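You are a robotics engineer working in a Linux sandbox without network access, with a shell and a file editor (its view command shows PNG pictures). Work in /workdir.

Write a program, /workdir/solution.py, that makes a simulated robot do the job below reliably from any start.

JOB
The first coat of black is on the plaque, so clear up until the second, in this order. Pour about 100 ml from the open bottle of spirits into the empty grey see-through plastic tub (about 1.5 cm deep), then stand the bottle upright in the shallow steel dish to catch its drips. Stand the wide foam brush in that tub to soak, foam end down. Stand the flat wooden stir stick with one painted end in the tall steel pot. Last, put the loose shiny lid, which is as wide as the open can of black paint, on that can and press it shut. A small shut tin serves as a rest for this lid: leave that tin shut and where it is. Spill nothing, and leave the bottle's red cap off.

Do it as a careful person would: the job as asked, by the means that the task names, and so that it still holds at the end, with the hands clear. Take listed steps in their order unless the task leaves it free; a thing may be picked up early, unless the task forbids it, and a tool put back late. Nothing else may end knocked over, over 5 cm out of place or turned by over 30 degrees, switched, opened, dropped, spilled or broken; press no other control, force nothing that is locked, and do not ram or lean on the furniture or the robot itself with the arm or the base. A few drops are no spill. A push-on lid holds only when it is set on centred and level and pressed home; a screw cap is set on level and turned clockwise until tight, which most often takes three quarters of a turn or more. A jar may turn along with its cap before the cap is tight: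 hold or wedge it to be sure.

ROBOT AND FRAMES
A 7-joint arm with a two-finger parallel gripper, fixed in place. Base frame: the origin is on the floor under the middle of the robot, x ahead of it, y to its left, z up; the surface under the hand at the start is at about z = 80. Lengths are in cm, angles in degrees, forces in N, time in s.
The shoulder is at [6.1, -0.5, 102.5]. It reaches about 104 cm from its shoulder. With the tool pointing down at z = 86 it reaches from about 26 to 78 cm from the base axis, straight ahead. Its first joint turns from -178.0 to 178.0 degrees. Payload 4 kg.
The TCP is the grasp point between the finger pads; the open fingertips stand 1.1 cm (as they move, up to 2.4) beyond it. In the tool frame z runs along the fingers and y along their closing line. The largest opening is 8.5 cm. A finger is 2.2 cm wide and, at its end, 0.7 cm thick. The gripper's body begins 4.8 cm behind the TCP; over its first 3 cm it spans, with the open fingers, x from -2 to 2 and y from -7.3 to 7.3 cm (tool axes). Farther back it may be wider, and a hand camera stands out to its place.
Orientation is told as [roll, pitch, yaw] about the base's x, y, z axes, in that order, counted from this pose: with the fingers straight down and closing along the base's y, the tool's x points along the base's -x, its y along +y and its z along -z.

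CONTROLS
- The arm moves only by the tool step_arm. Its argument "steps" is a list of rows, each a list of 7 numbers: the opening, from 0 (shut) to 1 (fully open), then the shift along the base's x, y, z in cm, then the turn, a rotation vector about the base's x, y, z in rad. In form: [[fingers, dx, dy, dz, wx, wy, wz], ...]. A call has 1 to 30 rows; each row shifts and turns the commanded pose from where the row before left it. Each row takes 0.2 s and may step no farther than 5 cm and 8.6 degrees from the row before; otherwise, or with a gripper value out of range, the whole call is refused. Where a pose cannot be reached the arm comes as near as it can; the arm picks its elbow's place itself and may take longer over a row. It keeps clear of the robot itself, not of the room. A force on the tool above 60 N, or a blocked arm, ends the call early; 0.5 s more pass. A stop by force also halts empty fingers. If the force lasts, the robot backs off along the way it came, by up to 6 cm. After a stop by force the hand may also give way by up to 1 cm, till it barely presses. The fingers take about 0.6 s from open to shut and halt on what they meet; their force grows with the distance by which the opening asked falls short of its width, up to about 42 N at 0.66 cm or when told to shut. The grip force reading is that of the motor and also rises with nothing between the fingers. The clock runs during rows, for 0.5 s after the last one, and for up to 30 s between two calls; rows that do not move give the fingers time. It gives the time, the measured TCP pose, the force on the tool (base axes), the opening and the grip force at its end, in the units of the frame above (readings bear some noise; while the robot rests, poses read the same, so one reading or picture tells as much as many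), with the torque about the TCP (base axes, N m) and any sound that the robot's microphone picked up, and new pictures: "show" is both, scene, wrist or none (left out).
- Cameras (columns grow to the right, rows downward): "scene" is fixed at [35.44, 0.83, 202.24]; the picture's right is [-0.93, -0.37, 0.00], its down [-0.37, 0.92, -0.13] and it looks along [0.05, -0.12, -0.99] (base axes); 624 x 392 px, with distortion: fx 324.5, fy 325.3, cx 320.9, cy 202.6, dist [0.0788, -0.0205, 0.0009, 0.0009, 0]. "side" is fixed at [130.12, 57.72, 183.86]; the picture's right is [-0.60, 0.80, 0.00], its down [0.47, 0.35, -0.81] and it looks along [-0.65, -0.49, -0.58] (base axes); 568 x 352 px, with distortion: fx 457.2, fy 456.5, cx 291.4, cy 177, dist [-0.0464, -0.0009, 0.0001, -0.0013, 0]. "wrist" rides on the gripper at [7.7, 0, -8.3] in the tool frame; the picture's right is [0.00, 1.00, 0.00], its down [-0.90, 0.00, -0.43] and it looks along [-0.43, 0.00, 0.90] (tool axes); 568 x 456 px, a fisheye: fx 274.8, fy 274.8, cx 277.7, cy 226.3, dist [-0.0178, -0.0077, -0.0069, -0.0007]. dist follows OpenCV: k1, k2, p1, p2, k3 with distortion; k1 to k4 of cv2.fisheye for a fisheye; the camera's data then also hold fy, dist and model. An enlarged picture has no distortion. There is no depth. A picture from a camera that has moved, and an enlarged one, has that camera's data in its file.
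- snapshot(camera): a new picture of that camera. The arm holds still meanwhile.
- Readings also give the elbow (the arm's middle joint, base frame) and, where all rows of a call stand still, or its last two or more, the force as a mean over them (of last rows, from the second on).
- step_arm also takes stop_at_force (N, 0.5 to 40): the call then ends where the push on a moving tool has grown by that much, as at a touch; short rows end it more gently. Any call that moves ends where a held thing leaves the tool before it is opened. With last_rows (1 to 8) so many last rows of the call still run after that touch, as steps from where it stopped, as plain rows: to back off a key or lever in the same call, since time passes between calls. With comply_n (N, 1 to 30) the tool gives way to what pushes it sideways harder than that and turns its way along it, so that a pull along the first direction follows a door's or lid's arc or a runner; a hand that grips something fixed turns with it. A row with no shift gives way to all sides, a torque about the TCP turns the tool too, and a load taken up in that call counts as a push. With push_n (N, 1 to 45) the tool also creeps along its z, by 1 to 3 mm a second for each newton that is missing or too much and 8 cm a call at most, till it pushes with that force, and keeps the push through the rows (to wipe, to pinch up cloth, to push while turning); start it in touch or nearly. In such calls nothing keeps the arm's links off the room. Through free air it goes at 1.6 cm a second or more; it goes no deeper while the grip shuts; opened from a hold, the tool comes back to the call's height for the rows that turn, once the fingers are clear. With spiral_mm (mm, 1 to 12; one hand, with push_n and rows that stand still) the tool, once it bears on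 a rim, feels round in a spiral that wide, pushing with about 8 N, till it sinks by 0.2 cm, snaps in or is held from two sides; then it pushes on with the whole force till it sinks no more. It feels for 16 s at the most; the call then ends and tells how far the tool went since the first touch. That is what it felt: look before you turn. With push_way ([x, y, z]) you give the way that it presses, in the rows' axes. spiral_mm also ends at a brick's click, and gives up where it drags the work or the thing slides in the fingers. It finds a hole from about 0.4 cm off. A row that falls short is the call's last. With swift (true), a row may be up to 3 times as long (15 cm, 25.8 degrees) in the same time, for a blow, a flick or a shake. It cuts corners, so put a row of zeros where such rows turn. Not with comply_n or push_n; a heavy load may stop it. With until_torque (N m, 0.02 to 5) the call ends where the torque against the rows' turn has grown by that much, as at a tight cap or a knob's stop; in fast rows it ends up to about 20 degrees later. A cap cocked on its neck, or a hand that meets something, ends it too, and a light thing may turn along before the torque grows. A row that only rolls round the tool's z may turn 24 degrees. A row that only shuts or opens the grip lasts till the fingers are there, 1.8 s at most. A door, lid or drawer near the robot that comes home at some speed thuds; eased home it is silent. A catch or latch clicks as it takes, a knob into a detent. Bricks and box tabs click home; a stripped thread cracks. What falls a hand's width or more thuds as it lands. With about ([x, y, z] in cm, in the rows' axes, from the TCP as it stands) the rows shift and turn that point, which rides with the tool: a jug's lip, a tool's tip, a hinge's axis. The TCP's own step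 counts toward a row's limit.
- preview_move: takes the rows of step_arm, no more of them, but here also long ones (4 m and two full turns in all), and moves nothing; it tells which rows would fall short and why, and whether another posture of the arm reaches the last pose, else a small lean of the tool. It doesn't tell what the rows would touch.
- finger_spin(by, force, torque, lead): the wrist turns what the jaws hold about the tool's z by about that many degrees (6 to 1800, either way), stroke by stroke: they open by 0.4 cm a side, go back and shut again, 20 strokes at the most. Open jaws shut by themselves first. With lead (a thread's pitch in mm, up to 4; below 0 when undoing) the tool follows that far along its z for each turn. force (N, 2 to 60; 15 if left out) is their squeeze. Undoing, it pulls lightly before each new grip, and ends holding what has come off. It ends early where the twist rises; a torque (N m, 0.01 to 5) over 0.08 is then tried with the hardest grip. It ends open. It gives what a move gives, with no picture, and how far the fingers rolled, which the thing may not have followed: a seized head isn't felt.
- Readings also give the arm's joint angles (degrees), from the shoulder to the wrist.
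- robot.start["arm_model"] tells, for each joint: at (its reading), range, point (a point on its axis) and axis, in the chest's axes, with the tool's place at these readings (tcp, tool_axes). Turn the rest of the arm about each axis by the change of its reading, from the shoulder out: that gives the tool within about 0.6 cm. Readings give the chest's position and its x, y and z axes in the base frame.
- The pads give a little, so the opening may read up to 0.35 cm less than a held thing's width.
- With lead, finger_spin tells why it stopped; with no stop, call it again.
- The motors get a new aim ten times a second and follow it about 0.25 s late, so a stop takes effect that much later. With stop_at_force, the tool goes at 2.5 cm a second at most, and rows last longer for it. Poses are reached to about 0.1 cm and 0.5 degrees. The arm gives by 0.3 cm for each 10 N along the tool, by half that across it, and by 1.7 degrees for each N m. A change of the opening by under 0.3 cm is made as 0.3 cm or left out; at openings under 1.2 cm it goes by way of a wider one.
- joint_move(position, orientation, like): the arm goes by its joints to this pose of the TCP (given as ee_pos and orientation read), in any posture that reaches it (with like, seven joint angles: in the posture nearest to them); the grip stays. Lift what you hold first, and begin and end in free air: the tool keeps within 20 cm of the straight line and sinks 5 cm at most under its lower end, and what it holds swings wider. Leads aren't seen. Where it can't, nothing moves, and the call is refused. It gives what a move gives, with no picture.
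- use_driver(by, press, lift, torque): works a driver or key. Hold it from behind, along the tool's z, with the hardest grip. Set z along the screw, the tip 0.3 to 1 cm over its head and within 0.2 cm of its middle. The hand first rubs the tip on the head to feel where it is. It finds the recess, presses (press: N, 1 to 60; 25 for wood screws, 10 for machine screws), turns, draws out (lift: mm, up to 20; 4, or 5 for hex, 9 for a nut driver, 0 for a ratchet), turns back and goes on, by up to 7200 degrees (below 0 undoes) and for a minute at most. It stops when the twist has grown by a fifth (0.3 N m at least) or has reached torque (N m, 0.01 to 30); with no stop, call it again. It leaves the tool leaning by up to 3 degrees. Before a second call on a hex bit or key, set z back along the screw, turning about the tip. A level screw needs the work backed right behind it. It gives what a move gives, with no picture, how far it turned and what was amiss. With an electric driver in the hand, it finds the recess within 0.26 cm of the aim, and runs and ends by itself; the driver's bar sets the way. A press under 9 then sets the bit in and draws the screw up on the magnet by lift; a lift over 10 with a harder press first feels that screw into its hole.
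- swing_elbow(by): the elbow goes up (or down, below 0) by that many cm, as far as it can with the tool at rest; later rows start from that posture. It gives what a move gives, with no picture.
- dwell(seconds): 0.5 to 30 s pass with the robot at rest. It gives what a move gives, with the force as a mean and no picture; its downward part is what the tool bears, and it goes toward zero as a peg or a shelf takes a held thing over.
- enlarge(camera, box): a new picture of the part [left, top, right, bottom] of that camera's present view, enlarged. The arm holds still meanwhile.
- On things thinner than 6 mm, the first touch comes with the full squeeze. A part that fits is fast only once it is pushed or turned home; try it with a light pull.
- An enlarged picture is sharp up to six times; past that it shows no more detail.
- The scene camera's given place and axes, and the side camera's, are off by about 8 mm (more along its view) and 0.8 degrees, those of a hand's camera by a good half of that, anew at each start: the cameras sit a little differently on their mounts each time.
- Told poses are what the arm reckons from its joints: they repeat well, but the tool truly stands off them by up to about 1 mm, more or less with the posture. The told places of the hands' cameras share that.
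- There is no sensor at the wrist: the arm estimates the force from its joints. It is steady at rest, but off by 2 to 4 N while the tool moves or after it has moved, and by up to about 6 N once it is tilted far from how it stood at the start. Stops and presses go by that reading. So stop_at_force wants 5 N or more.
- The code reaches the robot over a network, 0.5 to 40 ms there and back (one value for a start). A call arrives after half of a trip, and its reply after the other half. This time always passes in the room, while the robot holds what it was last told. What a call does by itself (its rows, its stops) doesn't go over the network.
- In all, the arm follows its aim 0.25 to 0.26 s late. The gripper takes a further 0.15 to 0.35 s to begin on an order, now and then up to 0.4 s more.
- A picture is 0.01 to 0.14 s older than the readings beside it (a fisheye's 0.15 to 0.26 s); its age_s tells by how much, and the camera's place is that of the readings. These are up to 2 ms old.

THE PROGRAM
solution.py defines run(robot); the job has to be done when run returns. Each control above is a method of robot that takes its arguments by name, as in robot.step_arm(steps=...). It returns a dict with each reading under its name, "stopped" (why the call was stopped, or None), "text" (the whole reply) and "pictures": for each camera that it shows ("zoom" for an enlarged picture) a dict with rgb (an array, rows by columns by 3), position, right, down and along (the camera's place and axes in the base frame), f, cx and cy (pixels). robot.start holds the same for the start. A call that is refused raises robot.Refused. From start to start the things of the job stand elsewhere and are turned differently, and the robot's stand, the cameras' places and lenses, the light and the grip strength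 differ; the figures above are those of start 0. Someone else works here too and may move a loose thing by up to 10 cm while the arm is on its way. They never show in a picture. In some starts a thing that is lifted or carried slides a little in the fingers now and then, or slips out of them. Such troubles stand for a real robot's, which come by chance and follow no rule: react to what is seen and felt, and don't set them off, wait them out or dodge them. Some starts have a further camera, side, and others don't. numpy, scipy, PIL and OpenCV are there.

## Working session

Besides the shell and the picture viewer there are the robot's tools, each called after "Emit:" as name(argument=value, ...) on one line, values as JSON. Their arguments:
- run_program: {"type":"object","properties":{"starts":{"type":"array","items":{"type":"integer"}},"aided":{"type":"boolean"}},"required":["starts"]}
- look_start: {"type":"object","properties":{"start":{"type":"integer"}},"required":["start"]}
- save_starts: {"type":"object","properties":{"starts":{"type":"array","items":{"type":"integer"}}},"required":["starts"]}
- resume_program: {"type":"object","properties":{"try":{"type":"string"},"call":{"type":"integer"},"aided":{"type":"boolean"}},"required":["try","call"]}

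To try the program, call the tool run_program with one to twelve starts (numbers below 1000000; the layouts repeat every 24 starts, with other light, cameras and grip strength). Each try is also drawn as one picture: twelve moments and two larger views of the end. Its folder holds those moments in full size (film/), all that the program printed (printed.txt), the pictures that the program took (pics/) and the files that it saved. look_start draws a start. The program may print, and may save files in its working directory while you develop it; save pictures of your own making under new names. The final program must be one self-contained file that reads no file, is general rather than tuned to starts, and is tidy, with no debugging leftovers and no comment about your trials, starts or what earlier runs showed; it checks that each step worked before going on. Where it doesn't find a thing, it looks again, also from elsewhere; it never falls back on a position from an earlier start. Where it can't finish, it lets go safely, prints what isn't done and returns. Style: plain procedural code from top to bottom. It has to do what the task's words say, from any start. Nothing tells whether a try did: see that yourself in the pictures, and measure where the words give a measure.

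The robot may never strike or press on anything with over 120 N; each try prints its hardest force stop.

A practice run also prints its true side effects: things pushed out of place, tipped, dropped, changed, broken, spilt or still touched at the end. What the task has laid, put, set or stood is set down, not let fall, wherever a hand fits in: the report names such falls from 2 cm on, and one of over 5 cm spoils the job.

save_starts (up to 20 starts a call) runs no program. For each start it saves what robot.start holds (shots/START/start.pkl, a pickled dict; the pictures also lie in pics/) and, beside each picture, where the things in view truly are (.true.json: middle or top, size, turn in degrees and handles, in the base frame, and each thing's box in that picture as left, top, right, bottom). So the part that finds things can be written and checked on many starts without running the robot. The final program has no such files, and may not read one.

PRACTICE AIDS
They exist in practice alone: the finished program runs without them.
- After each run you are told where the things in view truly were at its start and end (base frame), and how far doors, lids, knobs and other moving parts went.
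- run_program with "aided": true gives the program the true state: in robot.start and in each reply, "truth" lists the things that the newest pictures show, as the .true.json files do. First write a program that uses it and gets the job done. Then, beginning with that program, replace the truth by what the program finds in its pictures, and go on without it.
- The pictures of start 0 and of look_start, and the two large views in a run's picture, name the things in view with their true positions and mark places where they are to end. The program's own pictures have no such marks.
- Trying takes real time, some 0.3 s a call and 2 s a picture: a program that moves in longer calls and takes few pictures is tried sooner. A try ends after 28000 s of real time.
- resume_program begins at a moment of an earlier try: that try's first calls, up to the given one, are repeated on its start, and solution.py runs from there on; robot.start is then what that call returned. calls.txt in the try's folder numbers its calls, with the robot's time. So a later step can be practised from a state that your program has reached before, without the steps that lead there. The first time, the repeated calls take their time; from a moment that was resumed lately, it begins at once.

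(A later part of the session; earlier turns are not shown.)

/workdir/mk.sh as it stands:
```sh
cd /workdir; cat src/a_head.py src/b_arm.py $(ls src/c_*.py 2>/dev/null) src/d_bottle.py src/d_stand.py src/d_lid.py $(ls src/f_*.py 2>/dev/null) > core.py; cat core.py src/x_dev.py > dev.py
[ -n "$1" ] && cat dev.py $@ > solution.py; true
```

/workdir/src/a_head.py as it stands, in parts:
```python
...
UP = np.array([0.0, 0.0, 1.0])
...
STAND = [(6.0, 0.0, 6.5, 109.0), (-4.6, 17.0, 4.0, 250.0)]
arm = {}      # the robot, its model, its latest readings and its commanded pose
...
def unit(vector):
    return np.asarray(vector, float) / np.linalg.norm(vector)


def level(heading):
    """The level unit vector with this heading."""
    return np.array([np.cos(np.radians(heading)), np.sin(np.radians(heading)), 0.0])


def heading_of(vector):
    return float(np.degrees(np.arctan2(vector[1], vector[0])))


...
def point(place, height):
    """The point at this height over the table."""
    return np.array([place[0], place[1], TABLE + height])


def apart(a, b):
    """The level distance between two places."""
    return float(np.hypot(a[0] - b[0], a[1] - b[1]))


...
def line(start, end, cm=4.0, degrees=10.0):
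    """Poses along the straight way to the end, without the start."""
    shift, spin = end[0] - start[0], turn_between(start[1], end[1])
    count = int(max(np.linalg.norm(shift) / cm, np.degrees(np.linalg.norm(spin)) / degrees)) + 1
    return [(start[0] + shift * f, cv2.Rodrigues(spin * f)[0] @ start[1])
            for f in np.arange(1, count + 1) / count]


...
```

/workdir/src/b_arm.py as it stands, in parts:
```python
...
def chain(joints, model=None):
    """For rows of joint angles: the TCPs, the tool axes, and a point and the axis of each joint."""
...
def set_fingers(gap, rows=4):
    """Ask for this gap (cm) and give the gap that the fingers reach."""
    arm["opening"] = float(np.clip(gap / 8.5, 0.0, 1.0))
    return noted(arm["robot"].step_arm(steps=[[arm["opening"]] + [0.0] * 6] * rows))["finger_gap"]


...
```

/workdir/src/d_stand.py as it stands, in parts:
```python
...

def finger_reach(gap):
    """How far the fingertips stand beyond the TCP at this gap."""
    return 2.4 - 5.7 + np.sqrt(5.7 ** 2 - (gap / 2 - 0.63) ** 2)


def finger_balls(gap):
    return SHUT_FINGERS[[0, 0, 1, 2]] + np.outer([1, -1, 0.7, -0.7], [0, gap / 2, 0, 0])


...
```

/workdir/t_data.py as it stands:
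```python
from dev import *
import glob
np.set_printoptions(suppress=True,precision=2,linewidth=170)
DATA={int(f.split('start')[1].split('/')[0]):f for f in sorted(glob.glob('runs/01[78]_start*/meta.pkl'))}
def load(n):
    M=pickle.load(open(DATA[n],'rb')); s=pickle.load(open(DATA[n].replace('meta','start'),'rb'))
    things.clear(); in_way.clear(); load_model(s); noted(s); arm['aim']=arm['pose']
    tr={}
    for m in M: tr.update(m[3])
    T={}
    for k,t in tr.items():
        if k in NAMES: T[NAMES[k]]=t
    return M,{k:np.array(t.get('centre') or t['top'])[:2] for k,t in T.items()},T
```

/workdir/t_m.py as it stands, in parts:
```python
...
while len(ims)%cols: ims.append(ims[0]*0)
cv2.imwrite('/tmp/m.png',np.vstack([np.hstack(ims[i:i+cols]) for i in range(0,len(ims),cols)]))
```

View /tmp/m1.png

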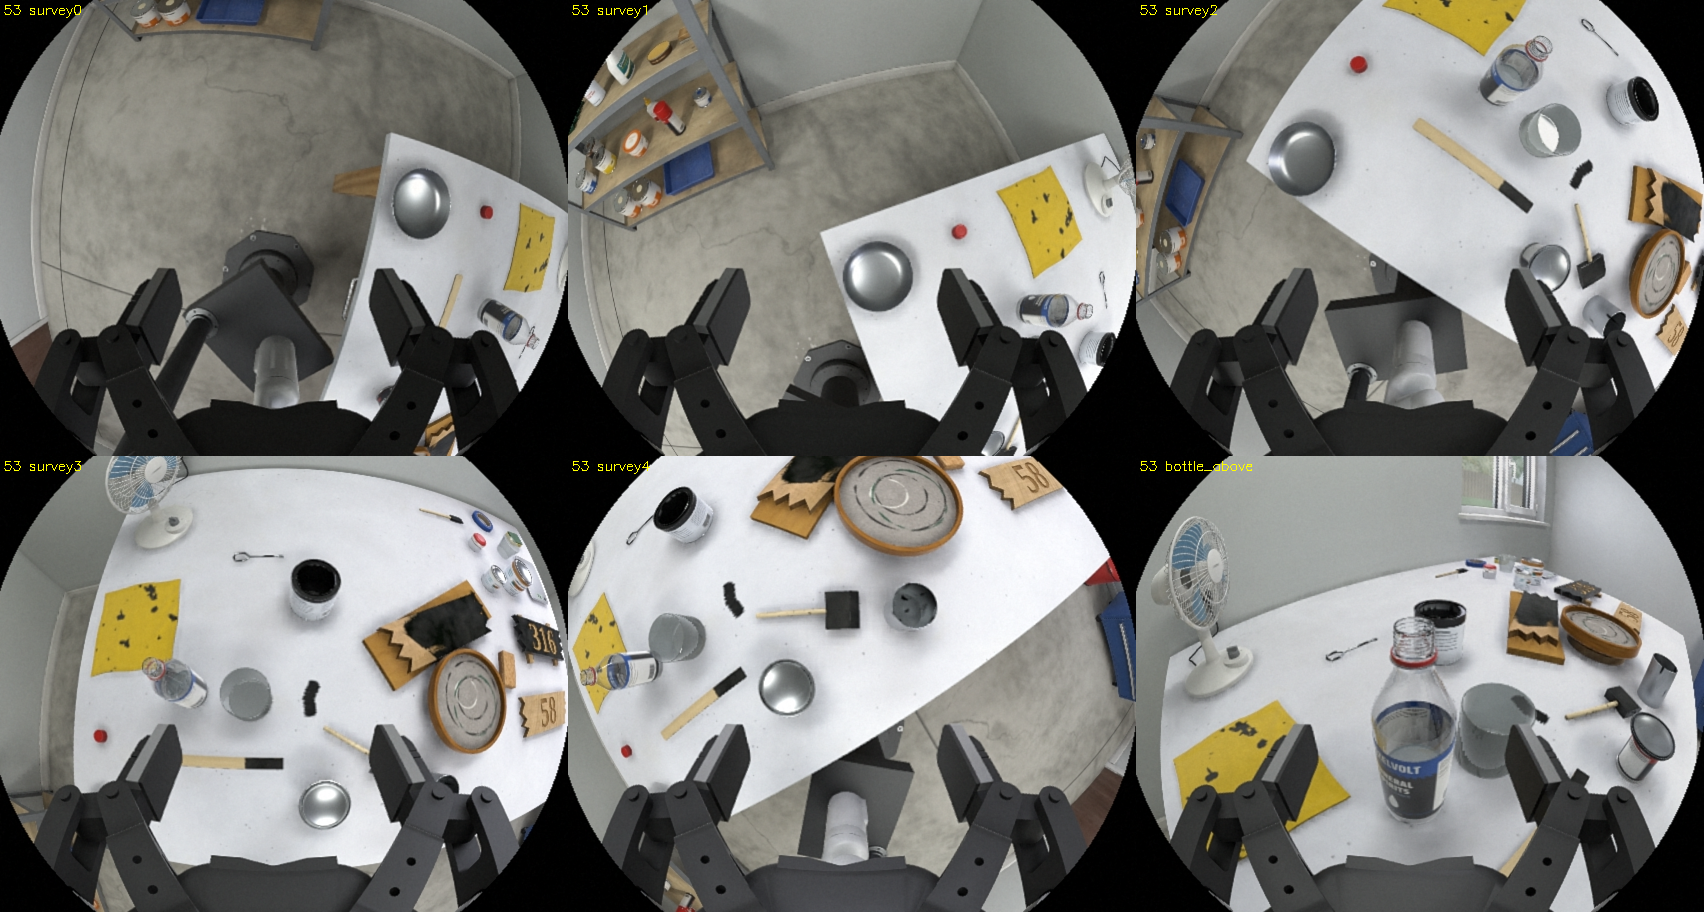

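View /tmp/m2.png

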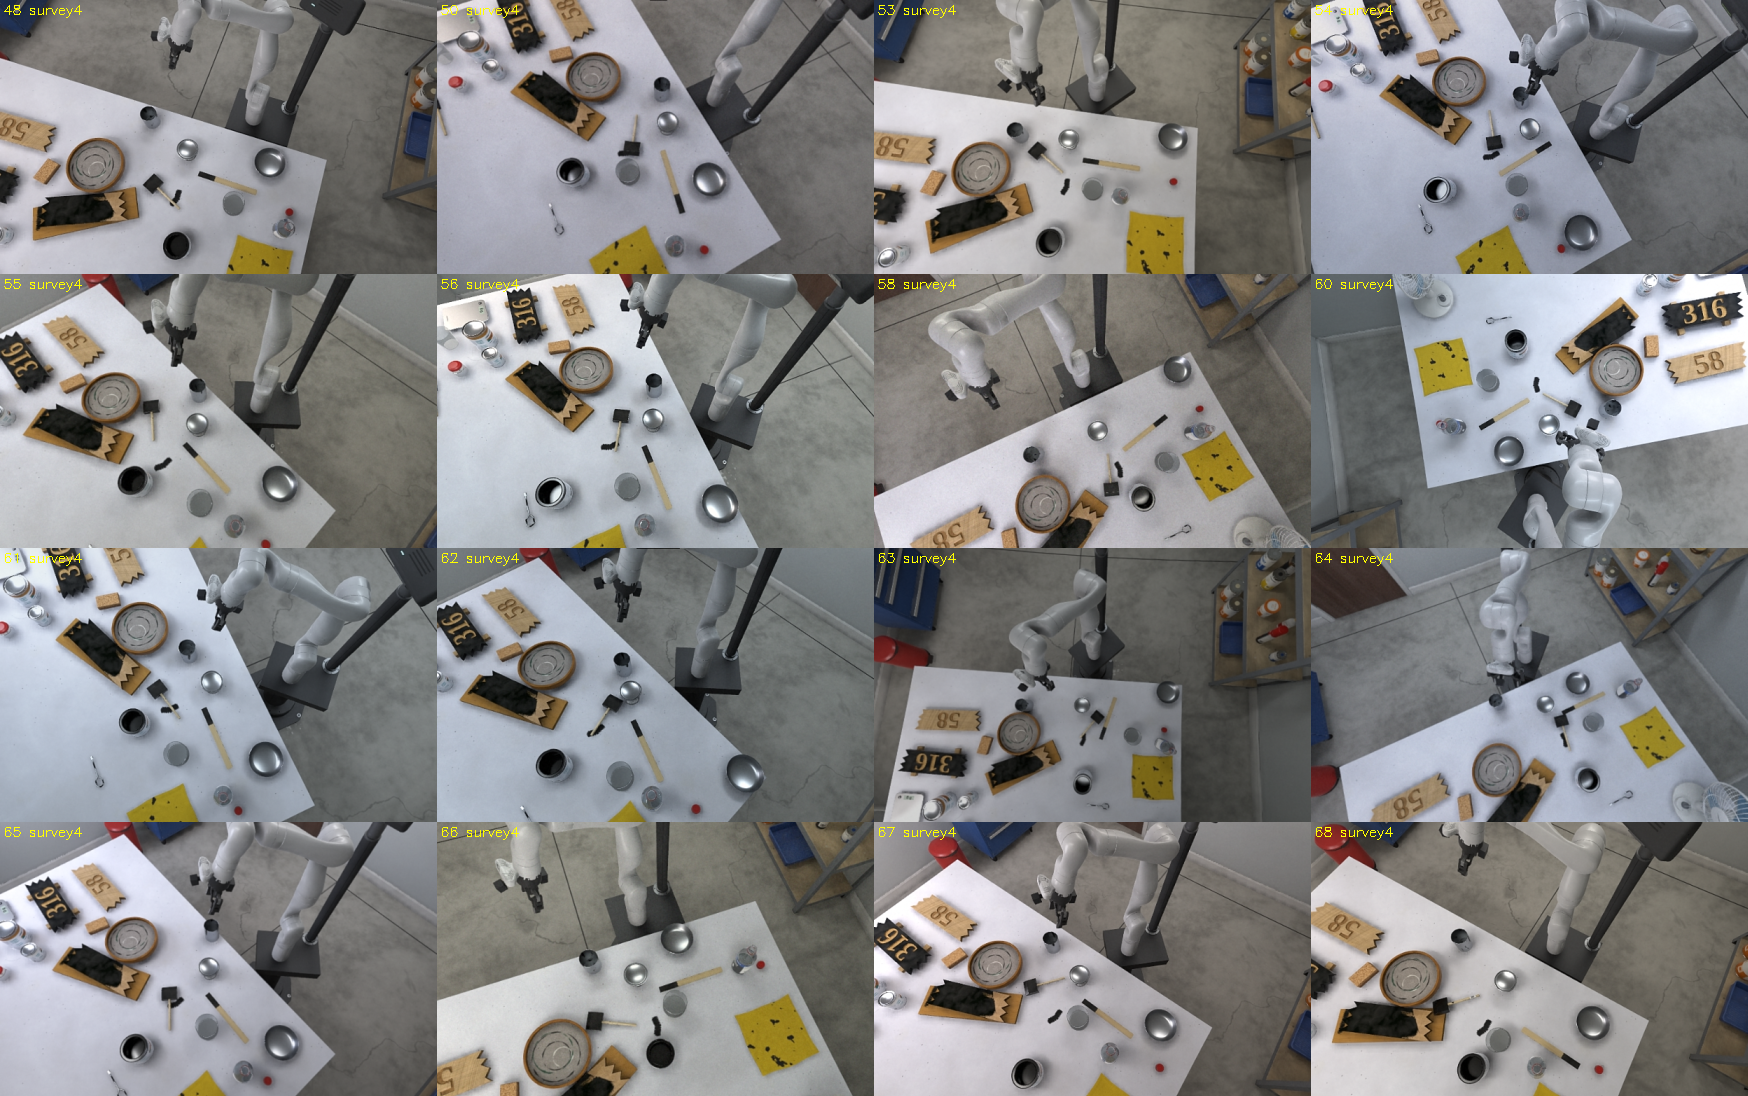

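```bash
cd /workdir && cat > src/c_1cam.py <<'EOF'


# ---------------------------------------------------------------- cameras

# How each camera truly sits on its mount: a shift (cm) and a turn (rad) in its own axes.
mounts = {camera: np.zeros(6) for camera in ("wrist", "scene", "side")}
CORNERS = np.array([(x, y, z) for x in (-1, 1) for y in (-1, 1) for z in (-1, 1)], float)


def project(view, points, mount=None):
    """The pixels at which a view shows these points; those out of its field lie far outside it."""
    mount = mounts[view["camera"]] if mount is None else mount
    local = ((points - view["position"]) @ view["axes"].T - mount[:3]) @ cv2.Rodrigues(mount[3:])[0]
    x, y, z = np.moveaxis(local, -1, 0)
    k, aside = view.get("dist"), np.hypot(x, y) + 1e-9
    angle = np.arctan2(aside, z)
    if view.get("model") == "fisheye":
        scale = angle * np.polyval([*k[::-1], 1.0], angle ** 2) / aside
        x, y = x * scale, y * scale
    else:
        x, y = x / np.maximum(z, 1e-3), y / np.maximum(z, 1e-3)
        if k is not None:
            r2 = np.minimum(x * x + y * y, 2.0)
            scale = np.polyval([k[4], k[1], k[0], 1.0], r2)
            x, y = (x * scale + 2 * k[2] * x * y + k[3] * (r2 + 2 * x * x),
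                    y * scale + 2 * k[3] * x * y + k[2] * (r2 + 2 * y * y))
    pixels = np.stack([view["cx"] + view["f"] * x, view["cy"] + view.get("fy", view["f"]) * y], -1)
    return np.where((angle < 1.45)[..., None], pixels.clip(-5e3, 5e3), -1e4)


def finger_reach(gap):
    """How far the fingertips stand beyond the TCP at this gap."""
    return 2.4 - 5.7 + np.sqrt(5.7 ** 2 - (min(gap, 8.5) / 2 - 0.63) ** 2)


def robot_parts(camera):
    """Sets of points whose hulls cover the parts of the robot that this camera may have in view."""
    tcp, tool = arm["pose"]
    if camera == "wrist":
        half, tip = arm["reply"]["finger_gap"] / 2, finger_reach(arm["reply"]["finger_gap"])
        boxes = [[(0, 0, -7.5, 2.4, 4.2, 2.7)]]
        for side in (-1, 1):
            knuckle = (0, side * (half + 1.9), tip - 5.2, 2.0, 1.5, 0.9)
            boxes += [[(0, side * (half + 0.55), tip - 2.2, 1.3, 0.75, 2.4)],
                      [(0, side * (half + 1.0), tip - 3.6, 1.3, 1.2, 0.9), knuckle],
                      [knuckle, (0, side * 3.8, -8.5, 2.0, 3.0, 0.9)]]
        return [tcp + np.vstack([CORNERS * box[3:] + box[:3] for box in part]) @ tool.T for part in boxes]
    points = chain(arm["joints"][None])[2][0]
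    links = [(points[1], points[3], 6.0), (points[3], points[5], 5.5), (points[5], tcp - 6 * tool[:, 2], 5.0),
             (tcp + tool @ [0, -4, -3], tcp + tool @ [0, 4, -3], 3.0),
             (tcp + tool @ [7, 0, -10], tcp + tool @ [4, 0, -16], 3.5)]
    links += [(point((x, y), 10), np.array([x, y, min(top, 170.0)]), radius) for x, y, radius, top in STAND]
    return [np.vstack([end + CORNERS * radius * 0.85 for end in ends]) for *ends, radius in links]


def as_view(picture, camera, white=None):
    """A picture with its colours as shares of the table's white, and a mask of where the room shows."""
    view = dict(picture, camera=camera, position=np.array(picture["position"], float),
                axes=np.array([picture[key] for key in ("right", "down", "along")], float))
    rgb = np.asarray(picture["rgb"], np.float32)
    clear = np.ones(rgb.shape[:2], np.uint8)
    if view.get("model") == "fisheye":
        rows, columns = np.indices(clear.shape)
        clear[np.hypot(columns - view["cx"], rows - view["cy"]) > 0.98 * view["f"]] = 0
    for part in robot_parts(camera):
        pixels = project(view, part)
        pixels = pixels[pixels[:, 0] > -1e4].astype(np.int32)
        if len(pixels) > 2:
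            cv2.fillConvexPoly(clear, cv2.convexHull(pixels), 0)
    if white is None:
        shown = rgb[clear > 0]
        palest = shown.min(1)
        white = np.median(shown[palest >= np.percentile(palest, 80)], 0)
    view.update(white=white, colour=rgb / white, clear=clear.astype(np.float32))
    return view


def sampled(view, points):
    """The colours that a view shows at a grid of points, and whether it shows each of them."""
    pixels = project(view, points).astype(np.float32)
    return (cv2.remap(view["colour"], pixels, None, cv2.INTER_CUBIC, borderMode=cv2.BORDER_REPLICATE).clip(0),
            cv2.remap(view["clear"], pixels, None, cv2.INTER_LINEAR) > 0.99)


def plane(middle, half, step, height):
    """A square grid of points at a height over the table; x grows with the column, y with the row."""
    offsets = step * np.arange(-round(half / step), round(half / step) + 1)
    return point(middle, height) + np.stack([*np.meshgrid(offsets, offsets), 0 * np.outer(offsets, offsets)], -1)


def ring(place, radius, height, count=72):
    angles = np.linspace(0, 2 * np.pi, count, endpoint=False)
    return point(place, height) + radius * np.stack([np.cos(angles), np.sin(angles), 0 * angles], -1)
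EOF
python - <<'EOF'
import re
s=open('/workdir/src/d_stand.py').read()
i=s.index('def finger_reach'); j=s.index('def finger_balls')
open('/workdir/src/d_stand.py','w').write(s[:i]+s[j:])
EOF
sh mk.sh
cat >> t_data.py <<'EOF'
GAPS={'bottle':8.5,'lid':2.6,'brush':4.2,'stick':4.2}
def views_of(M):
    V=[]
    for tag,cam,pic,tr,q,pose,t in M:
        arm['joints']=q; arm['pose']=pose; arm['reply']={'finger_gap':GAPS.get(tag.split('_')[0],8.5)}
        v=as_view(pic,cam); v['tag']=tag; v['truth']=tr; V.append(v)
    return V
def tile(ims,cols,f='/tmp/m.png'):
    H=max(i.shape[0] for i in ims); W=max(i.shape[1] for i in ims)
    ims=[np.pad(i,((0,H-i.shape[0]),(0,W-i.shape[1]),(0,0))) for i in ims]
    while len(ims)%cols: ims.append(ims[0]*0)
    cv2.imwrite(f,np.vstack([np.hstack(ims[i:i+cols]) for i in range(0,len(ims),cols)]))
def u8(c,txt=None):
    im=np.ascontiguousarray((c[...,::-1]*215).clip(0,255).astype(np.uint8))
    if txt: cv2.putText(im,txt,(2,11),0,.38,(0,0,255),1)
    return im
EOF
cat > t_1.py <<'EOF'
from t_data import *
M,P,T=load(53); V=views_of(M); ims=[]
for v in V:
    if (v['tag'],v['camera']) in (('start','scene'),('start','side'),('survey3','wrist'),('stick_above','wrist'),('lid_ready','wrist'),('lid_above','scene')):
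        im=u8(np.sqrt(v['colour']),v['tag']); cs,_=cv2.findContours((v['clear']<.5).astype(np.uint8),cv2.RETR_LIST,cv2.CHAIN_APPROX_NONE); cv2.drawContours(im,cs,-1,(0,0,255),1); ims.append(im); print(v['white'])
tile(ims,3)
for k,t in T.items(): print(k,{a:b for a,b in t.items() if a not in('box','name')})
EOF
python t_1.py
```

```text
[203. 200. 202.]
[181. 193. 199.]
[223. 225. 230.]
[234. 237. 240.]
[202. 199. 202.]
[197. 200. 203.]
bottle {'centre': [60.5, -26.8, 92.1], 'size': [7.6, 7.6, 24.3], 'yaw': 147.0, 'tilt': 0, 'foot_top_z': [80.0, 104.3]}
tub {'centre': [50.1, -35.1, 84.7], 'size': [10.0, 10.0, 9.5], 'yaw': -95.0, 'tilt': 0, 'foot_top_z': [80.0, 89.5]}
dish {'centre': [53.0, 14.2, 82.0], 'size': [15.0, 14.6, 4.1], 'yaw': -121.0, 'tilt': 0, 'foot_top_z': [80.0, 84.1]}
brush {'centre': [25.0, -44.6, 80.8], 'size': [18.5, 6.0, 1.1], 'yaw': -166.0, 'tilt': 2, 'foot_top_z': [80.0, 81.7]}
stick {'centre': [45.3, -19.8, 80.2], 'size': [30.0, 2.7, 0.4], 'yaw': -135.0, 'tilt': 0, 'foot_top_z': [80.0, 80.4]}
pot {'centre': [4.6, -49.1, 85.2], 'size': [8.0, 8.0, 10.5], 'yaw': -72.0, 'tilt': 0, 'foot_top_z': [80.0, 90.5]}
can {'centre': [57.4, -63.3, 85.4], 'size': [11.1, 11.1, 10.9], 'yaw': 53.0, 'tilt': 0, 'foot_top_z': [80.0, 90.9]}
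lid {'centre': [23.3, -30.4, 87.9], 'size': [10.5, 10.5, 0.7], 'yaw': -135.0, 'tilt': 0, 'foot_top_z': [87.5, 88.2]}
tin {'centre': [23.3, -30.4, 83.5], 'size': [7.2, 7.2, 7.1], 'yaw': -135.0, 'tilt': 0, 'foot_top_z': [80.0, 87.1]}
cap {'centre': [23.3, -30.4, 87.3], 'size': [7.1, 7.1, 0.4], 'yaw': -135.0, 'tilt': 0, 'foot_top_z': [87.2, 87.5]}
turntable {'centre': [10.3, -72.3, 85.1], 'handles': [[1.3, -63.3, 86.7]], 'moves': 'turns', 'axis': [0.0, 0.0, 1.0], 'pivot': [10.3, -72.3, 84.0], 'now': -0.0, 'shut_open': [0.0, 360.0]}
```

View /tmp/m.png

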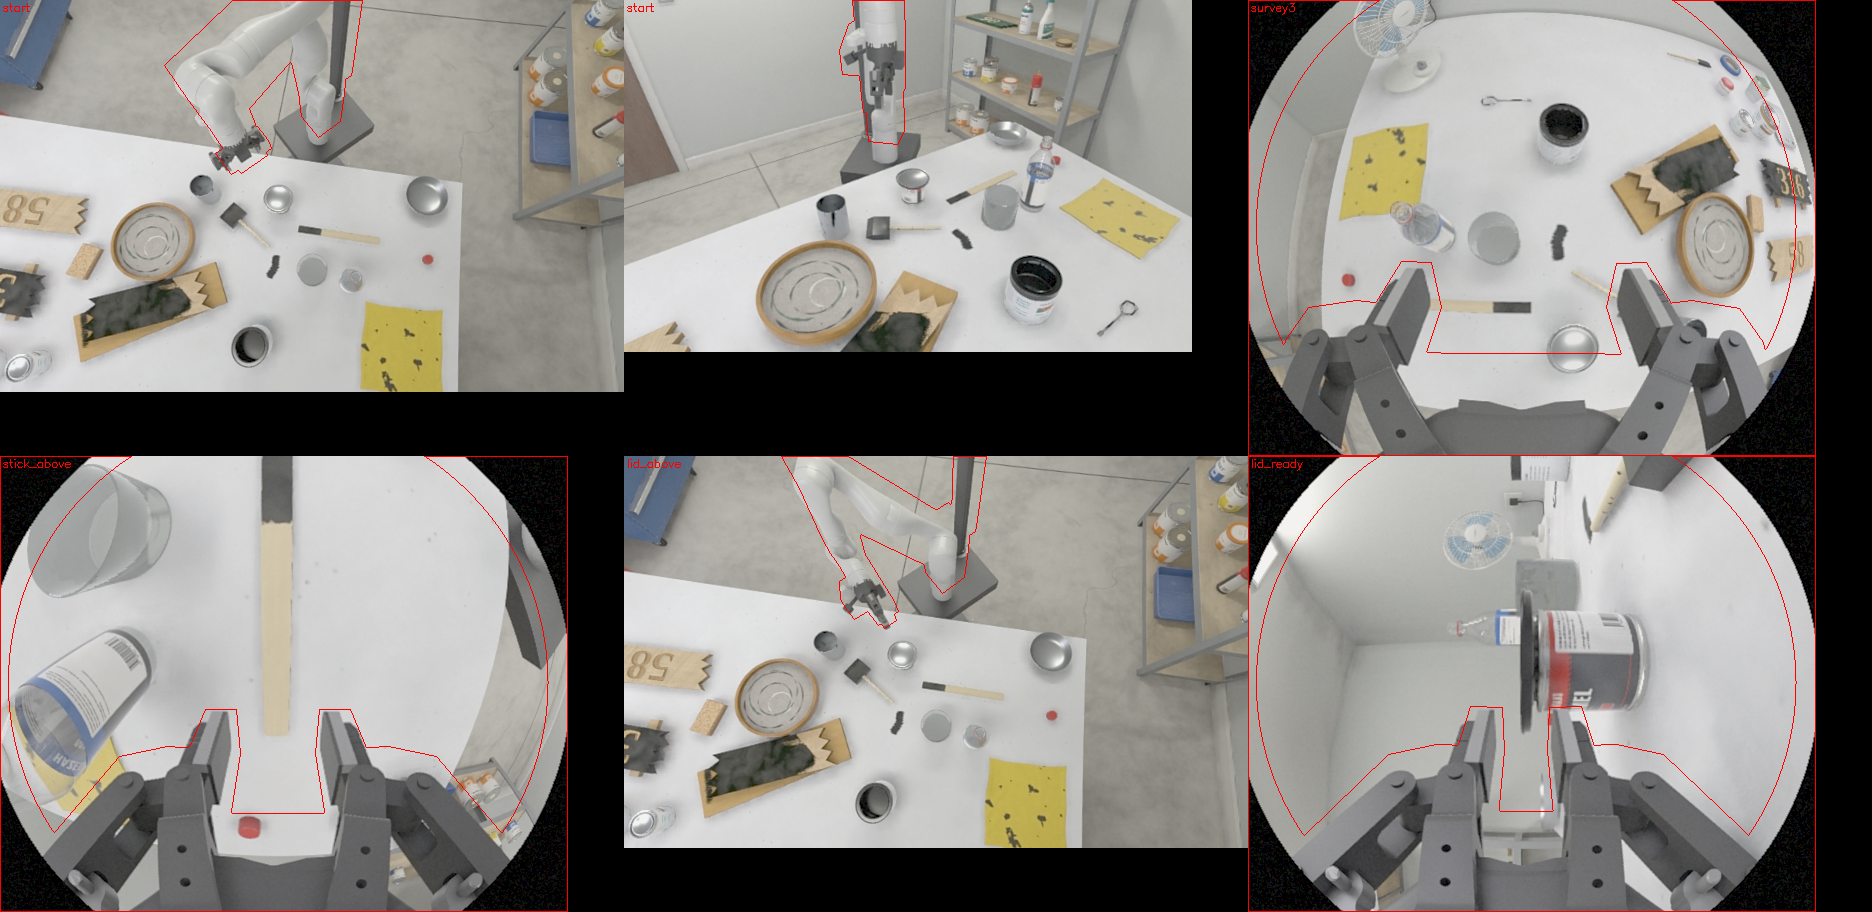

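```bash
cd /workdir && sed -i 's/boxes = \[\[(0, 0, -7.5, 2.4, 4.2, 2.7)\]\]/boxes = [[(0, 0, -9.0, 2.4, 4.2, 2.7)]]/; s/knuckle = (0, side \* (half + 1.9), tip - 5.2, 2.0, 1.5, 0.9)/knuckle = (0, side * (half + 1.8), tip - 5.7, 1.9, 1.5, 0.9)/; s/> 0.98 \* view\["f"\]\]/> 1.0 * view["f"]]/' src/c_1cam.py && sh mk.sh && cat > t_2.py <<'EOF'
from t_data import *
H={'dish':4.1,'can':10.9,'lid':8.2,'pot':10.5,'tub':9.5,'bottle':22}
ims=[]
for n in map(int,sys.argv[1:]):
  M,P,T=load(n); V=views_of(M)
  for k,h in H.items():
    row=[]
    for v in V:
        c,ok=sampled(v,plane(P[k],9,.12,h))
        if ok[50:100,50:100].mean()>.7 and not (v['camera']=='scene' and v['tag']!='survey4'): row.append(u8(c*(.5+.5*ok[...,None]),v['tag'][:9]+' '+v['camera'][:2]))
    ims+=(row+[row[0]*0]*12)[:12]
tile(ims,12)
EOF
python t_2.py 53 60
```

```text
(no output)
```

View /tmp/m.png

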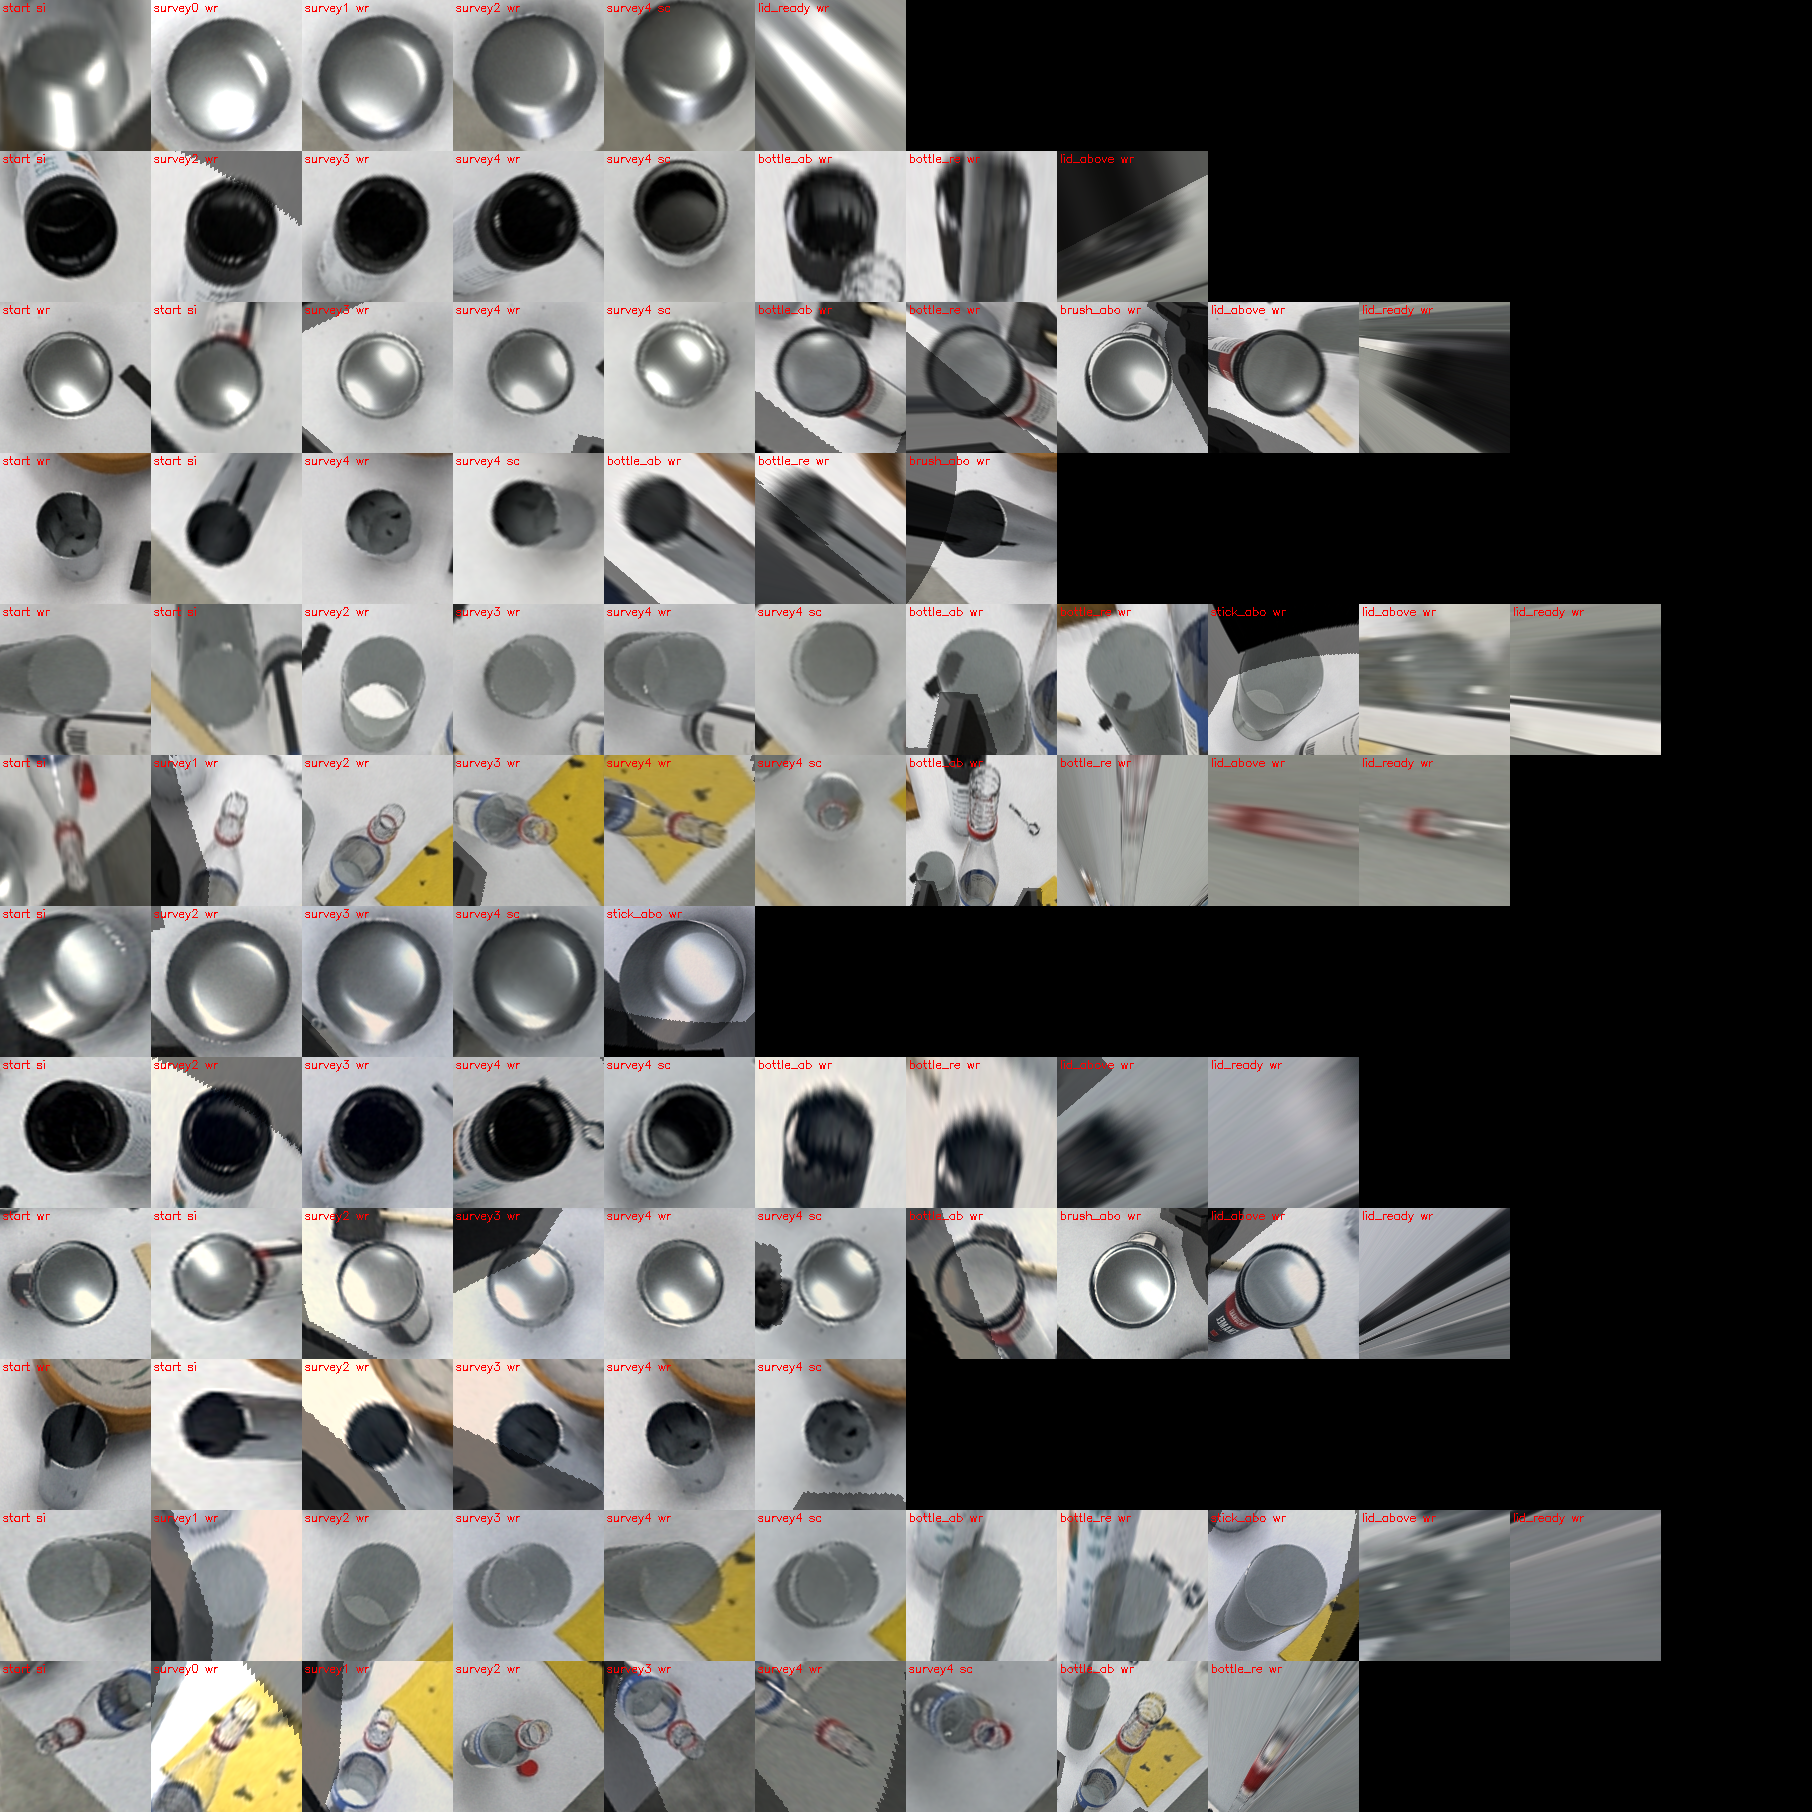

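```bash
cd /workdir && cat > t_3.py <<'EOF'
from t_data import *
# unwrap side walls using truth, from close views
M,P,T=load(53); V=views_of(M); ims=[]
def side_patch(v,p,half=9,top=26,step=.05):
    d=unit([*(p-v['position'][:2]),0]); a=np.cross(UP,d)
    s=np.arange(-half,half,step); h=np.arange(top,-3,-step)
    G=point(p,0)-s[None,:,None]*a+h[:,None,None]*UP
    c,ok=sampled(v,G); im=u8(c,v['tag'])
    for k in range(0,top,2): cv2.putText(im,str(k),(0,int((top-k)/step)+3),0,.35,(0,0,255)); cv2.line(im,(16,int((top-k)/step)),(30,int((top-k)/step)),(0,0,255))
    return im
for n in (53,60,55):
  M,P,T=load(n); V=views_of(M)
  for v in V:
    if v['tag'] in('bottle_ready','bottle_above') and v['camera']=='wrist': ims.append(side_patch(v,P['bottle'],6)); print(v['position']-point(P['bottle'],0))
tile(ims,6)
EOF
python t_3.py
```

```text
[-1.13 17.2  32.97]
[-1.26 17.19 23.04]
[-9.55 14.32 33.  ]
[-9.57 14.3  23.  ]
[-5.17 16.54 33.07]
[-5.16 16.61 23.03]
```

View /tmp/m.png

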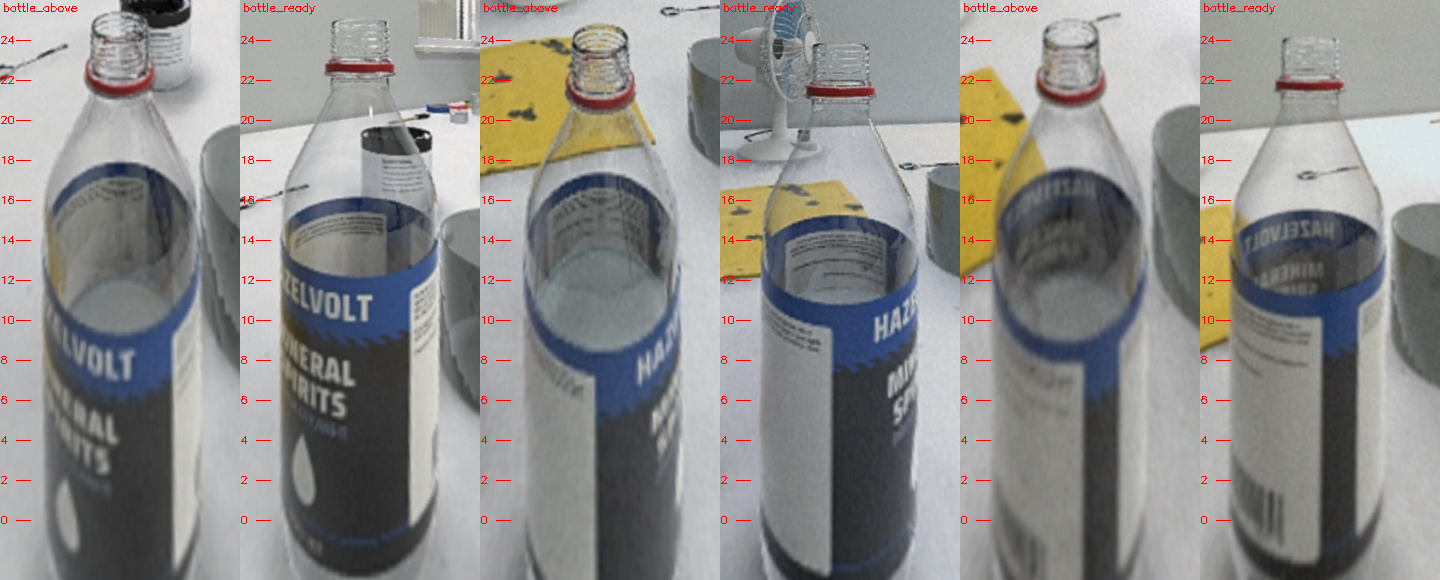

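```bash
cd /workdir && cat > src/c_2round.py <<'EOF'


# ---------------------------------------------------------------- seeing round things

# The circles (radius, height, side) that each shows: all round (0), on the near side (1) or the far one (-1).
CIRCLES = {"turntable": [(12.6, 6.7, 0)],
           "dish": [(7.4, 4.0, 0)],
           "bottle": [(3.75, 13.7, 0), (3.75, 2.5, 1), (1.7, 22.0, 1), (1.35, 24.3, 0)],
           "can": [(5.55, 10.9, -1), (5.5, 8.9, 1), (5.5, 0.0, 1)],
           "pot": [(4.0, 10.5, 0), (4.0, 0.0, 1)],
           "tub": [(5.0, 9.5, 0), (5.0, 0.0, 1)],
           "lid": [(5.25, 8.2, -1), (5.25, 7.6, 1)]}
WALLS = {"bottle": (3.75, 2.5, 13.7), "can": (5.5, 0.0, 10.9), "pot": (4.0, 0.0, 10.5), "tub": (5.0, 0.0, 9.5)}


def edge_field(colour, shown, blur, power):
    """For each pixel the edge's strength, as a vector at twice the angle of its normal."""
    soft = cv2.GaussianBlur(np.sqrt(colour + 0.02), (0, 0), blur)
    slopes = (cv2.Sobel(soft, cv2.CV_32F, 1, 0) + 1j * cv2.Sobel(soft, cv2.CV_32F, 0, 1)) * (blur / 3.2)
    field = (slopes ** 2).mean(2) / ((np.abs(slopes) ** 2).mean(2) + 0.03 ** 2) ** power
    field *= cv2.erode(shown.astype(np.uint8), np.ones((5, 5), np.uint8))
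    return np.dstack([field.real, field.imag]).astype(np.float32)


def stencil(starts, ends, half):
    """A template for edge_field, made from short strokes given in pixels about its middle."""
    strokes = (ends - starts) @ [1, 1j]
    values = -strokes ** 2 / (np.abs(strokes) + 1e-9)
    columns, rows = (np.rint((starts + ends) / 2).astype(int) + half).clip(0, 2 * half).T
    template = np.zeros((2 * half + 1, 2 * half + 1, 2), np.float32)
    np.add.at(template, (rows, columns), np.column_stack([values.real, values.imag]))
    return template / np.abs(values).sum()


def outline(circles, wall, place, eye):
    """Short strokes (their starts and ends) along the edges that a round thing shows to an eye."""
    lines = []
    for radius, height, side in circles:
        points = ring(place, radius, height, int(radius * 80))
        facing = ((points - point(place, height)) * (eye - points)).sum(1)
        lines.append(np.stack([points, np.roll(points, 1, 0)])[:, side * facing >= 0])
    if wall and apart(eye, place) > wall[0] + 1:
        spread = np.degrees(np.arccos(wall[0] / apart(eye, place)))
        for side in (-1, 1):
            foot = point(place, 0) + wall[0] * level(heading_of(eye[:2] - place) + side * spread)
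            points = foot + np.outer(np.arange(wall[1], wall[2], 0.08), UP)
            lines.append(np.stack([points[:-1], points[1:]]))
    return np.concatenate(lines, 1)


def eye_of(view):
    return view["position"] + mounts[view["camera"]][:3] @ view["axes"]


def peak_of(scores):
    """The column and row of the highest score, between pixels; None if it lies on the border."""
    row, column = np.unravel_index(scores.argmax(), scores.shape)
    if not (0 < row < scores.shape[0] - 1 and 0 < column < scores.shape[1] - 1):
        return None
    triples = np.array([scores[row, column - 1:column + 2], scores[row - 1:row + 2, column]])
    return np.array([column, row]) + 0.5 * (triples @ [-1, 0, 1]) / (triples @ [-1, 2, -1] + 1e-12)


def sighting(view, name, place, reach, circles=None):
    """Slide a thing's outline over a view, within reach of its place. Gives the best fit, or None."""
    eye, step = eye_of(view), 0.07
    height = (circles or CIRCLES[name])[0][1]
    middle = point(place, height)
    ahead, distance = unit(middle - eye), np.linalg.norm(middle - eye)
    across = unit(np.cross(ahead, view["axes"][1]))
    sides = np.array([across, np.cross(ahead, across)])
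    strokes = outline(circles or CIRCLES[name], None if circles else WALLS.get(name), place, eye) - eye
    if (strokes @ ahead).min() < 0.3 * distance or ahead @ view["axes"][2] < 0.3:
        return None
    strokes = strokes @ sides.T * (distance / step / (strokes @ ahead))[..., None]
    half, slide = int(np.abs(strokes).max()) + 1, int(reach / step) + 1
    offsets = step * np.arange(-half - slide, half + slide + 1)
    colour, shown = sampled(view, middle + np.stack(np.meshgrid(offsets, offsets), -1) @ sides)
    template = stencil(*strokes, half)
    share = float((np.linalg.norm(template, axis=2) * shown[slide:-slide, slide:-slide]).sum())
    if share < 0.5:
        return None
    grain = distance / view["f"]
    field = edge_field(colour, shown, max(1.2, 0.4 * grain / step), 0.75)
    scores = cv2.matchTemplate(field, template, cv2.TM_CCORR)
    peak = peak_of(scores)
    if peak is None:
        return None
    return {"view": {key: value for key, value in view.items() if key not in ("rgb", "colour", "clear")},
            "name": name, "height": height, "score": float(scores.max()) / share, "share": share,
            "pixel": project(view, middle + (peak - slide) * step @ sides),
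            "doubt": np.hypot(0.3, 0.05 / grain) / share}
EOF
sh mk.sh; cat > t_4.py <<'EOF'
from t_data import *
# calibrate with truth and report residuals
def calib_truth(V,P,names,verbose=False):
    for m in mounts.values(): m[:]=0
    for reach in (3,1,.5):
        S=[s for v in V for k in names if k in P for s in [sighting(v,k,P[k],reach if v['camera']!='wrist' else min(reach,1.6))] if s and s['score']>.08]
        for cam in mounts:
            SS=[s for s in S if s['view']['camera']==cam]
            if not SS: continue
            def f(m):
                m=m*[1,1,1,.02,.02,.02]
                return np.concatenate([(project(s['view'],point(P[s['name']],s['height']),m)-s['pixel'])/s['doubt'] for s in SS]+[m/[.5,.5,.5,.01,.01,.01]])
            mounts[cam][:]=optimize.least_squares(f,mounts[cam]/[1,1,1,.02,.02,.02],loss='soft_l1').x*[1,1,1,.02,.02,.02]
    return S
if __name__=='__main__':
  for n in map(int,sys.argv[1:]):
    M,P,T=load(n); V=views_of(M); t0=time.time()
    S=calib_truth(V,P,['dish','can','pot','tub','lid','bottle']); print(n,time.time()-t0,{k:np.r_[m[:3],np.degrees(m[3:])] for k,m in mounts.items()})
    for s in S:
        v=s['view']; p=point(P[s['name']],s['height']); r=(project(v,p)-s['pixel']); d=np.linalg.norm(p-v['position'])
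        print(f"  {v['tag']:13}{v['camera']:6}{s['name']:7} sc {s['score']:.2f} sh {s['share']:.2f} d {d:.0f} px {r} cm {np.linalg.norm(r)*d/v['f']:.2f}")
EOF
python t_4.py 53
```

```text
Traceback (most recent call last):
  File "/workdir/t_4.py", line 18, in <module>
    S=calib_truth(V,P,['dish','can','pot','tub','lid','bottle']); print(n,time.time()-t0,{k:np.r_[m[:3],np.degrees(m[3:])] for k,m in mounts.items()})
  File "/workdir/t_4.py", line 6, in calib_truth
    S=[s for v in V for k in names if k in P for s in [sighting(v,k,P[k],reach if v['camera']!='wrist' else min(reach,1.6))] if s and s['score']>.08]
                                                       ~~~~~~~~^^^^^^^^^^^^^^^^^^^^^^^^^^^^^^^^^^^^^^^^^^^^^^^^^^^^^^^^^^^^
  File "/workdir/dev.py", line 584, in sighting
    scores = cv2.matchTemplate(field, template, cv2.TM_CCORR)
cv2.error: OpenCV(4.12.0) /io/opencv/modules/imgproc/src/templmatch.cpp:1168: error: (-215:Assertion failed) (depth == CV_8U || depth == CV_32F) && type == _templ.type() && _img.dims() <= 2 in function 'matchTemplate'
```

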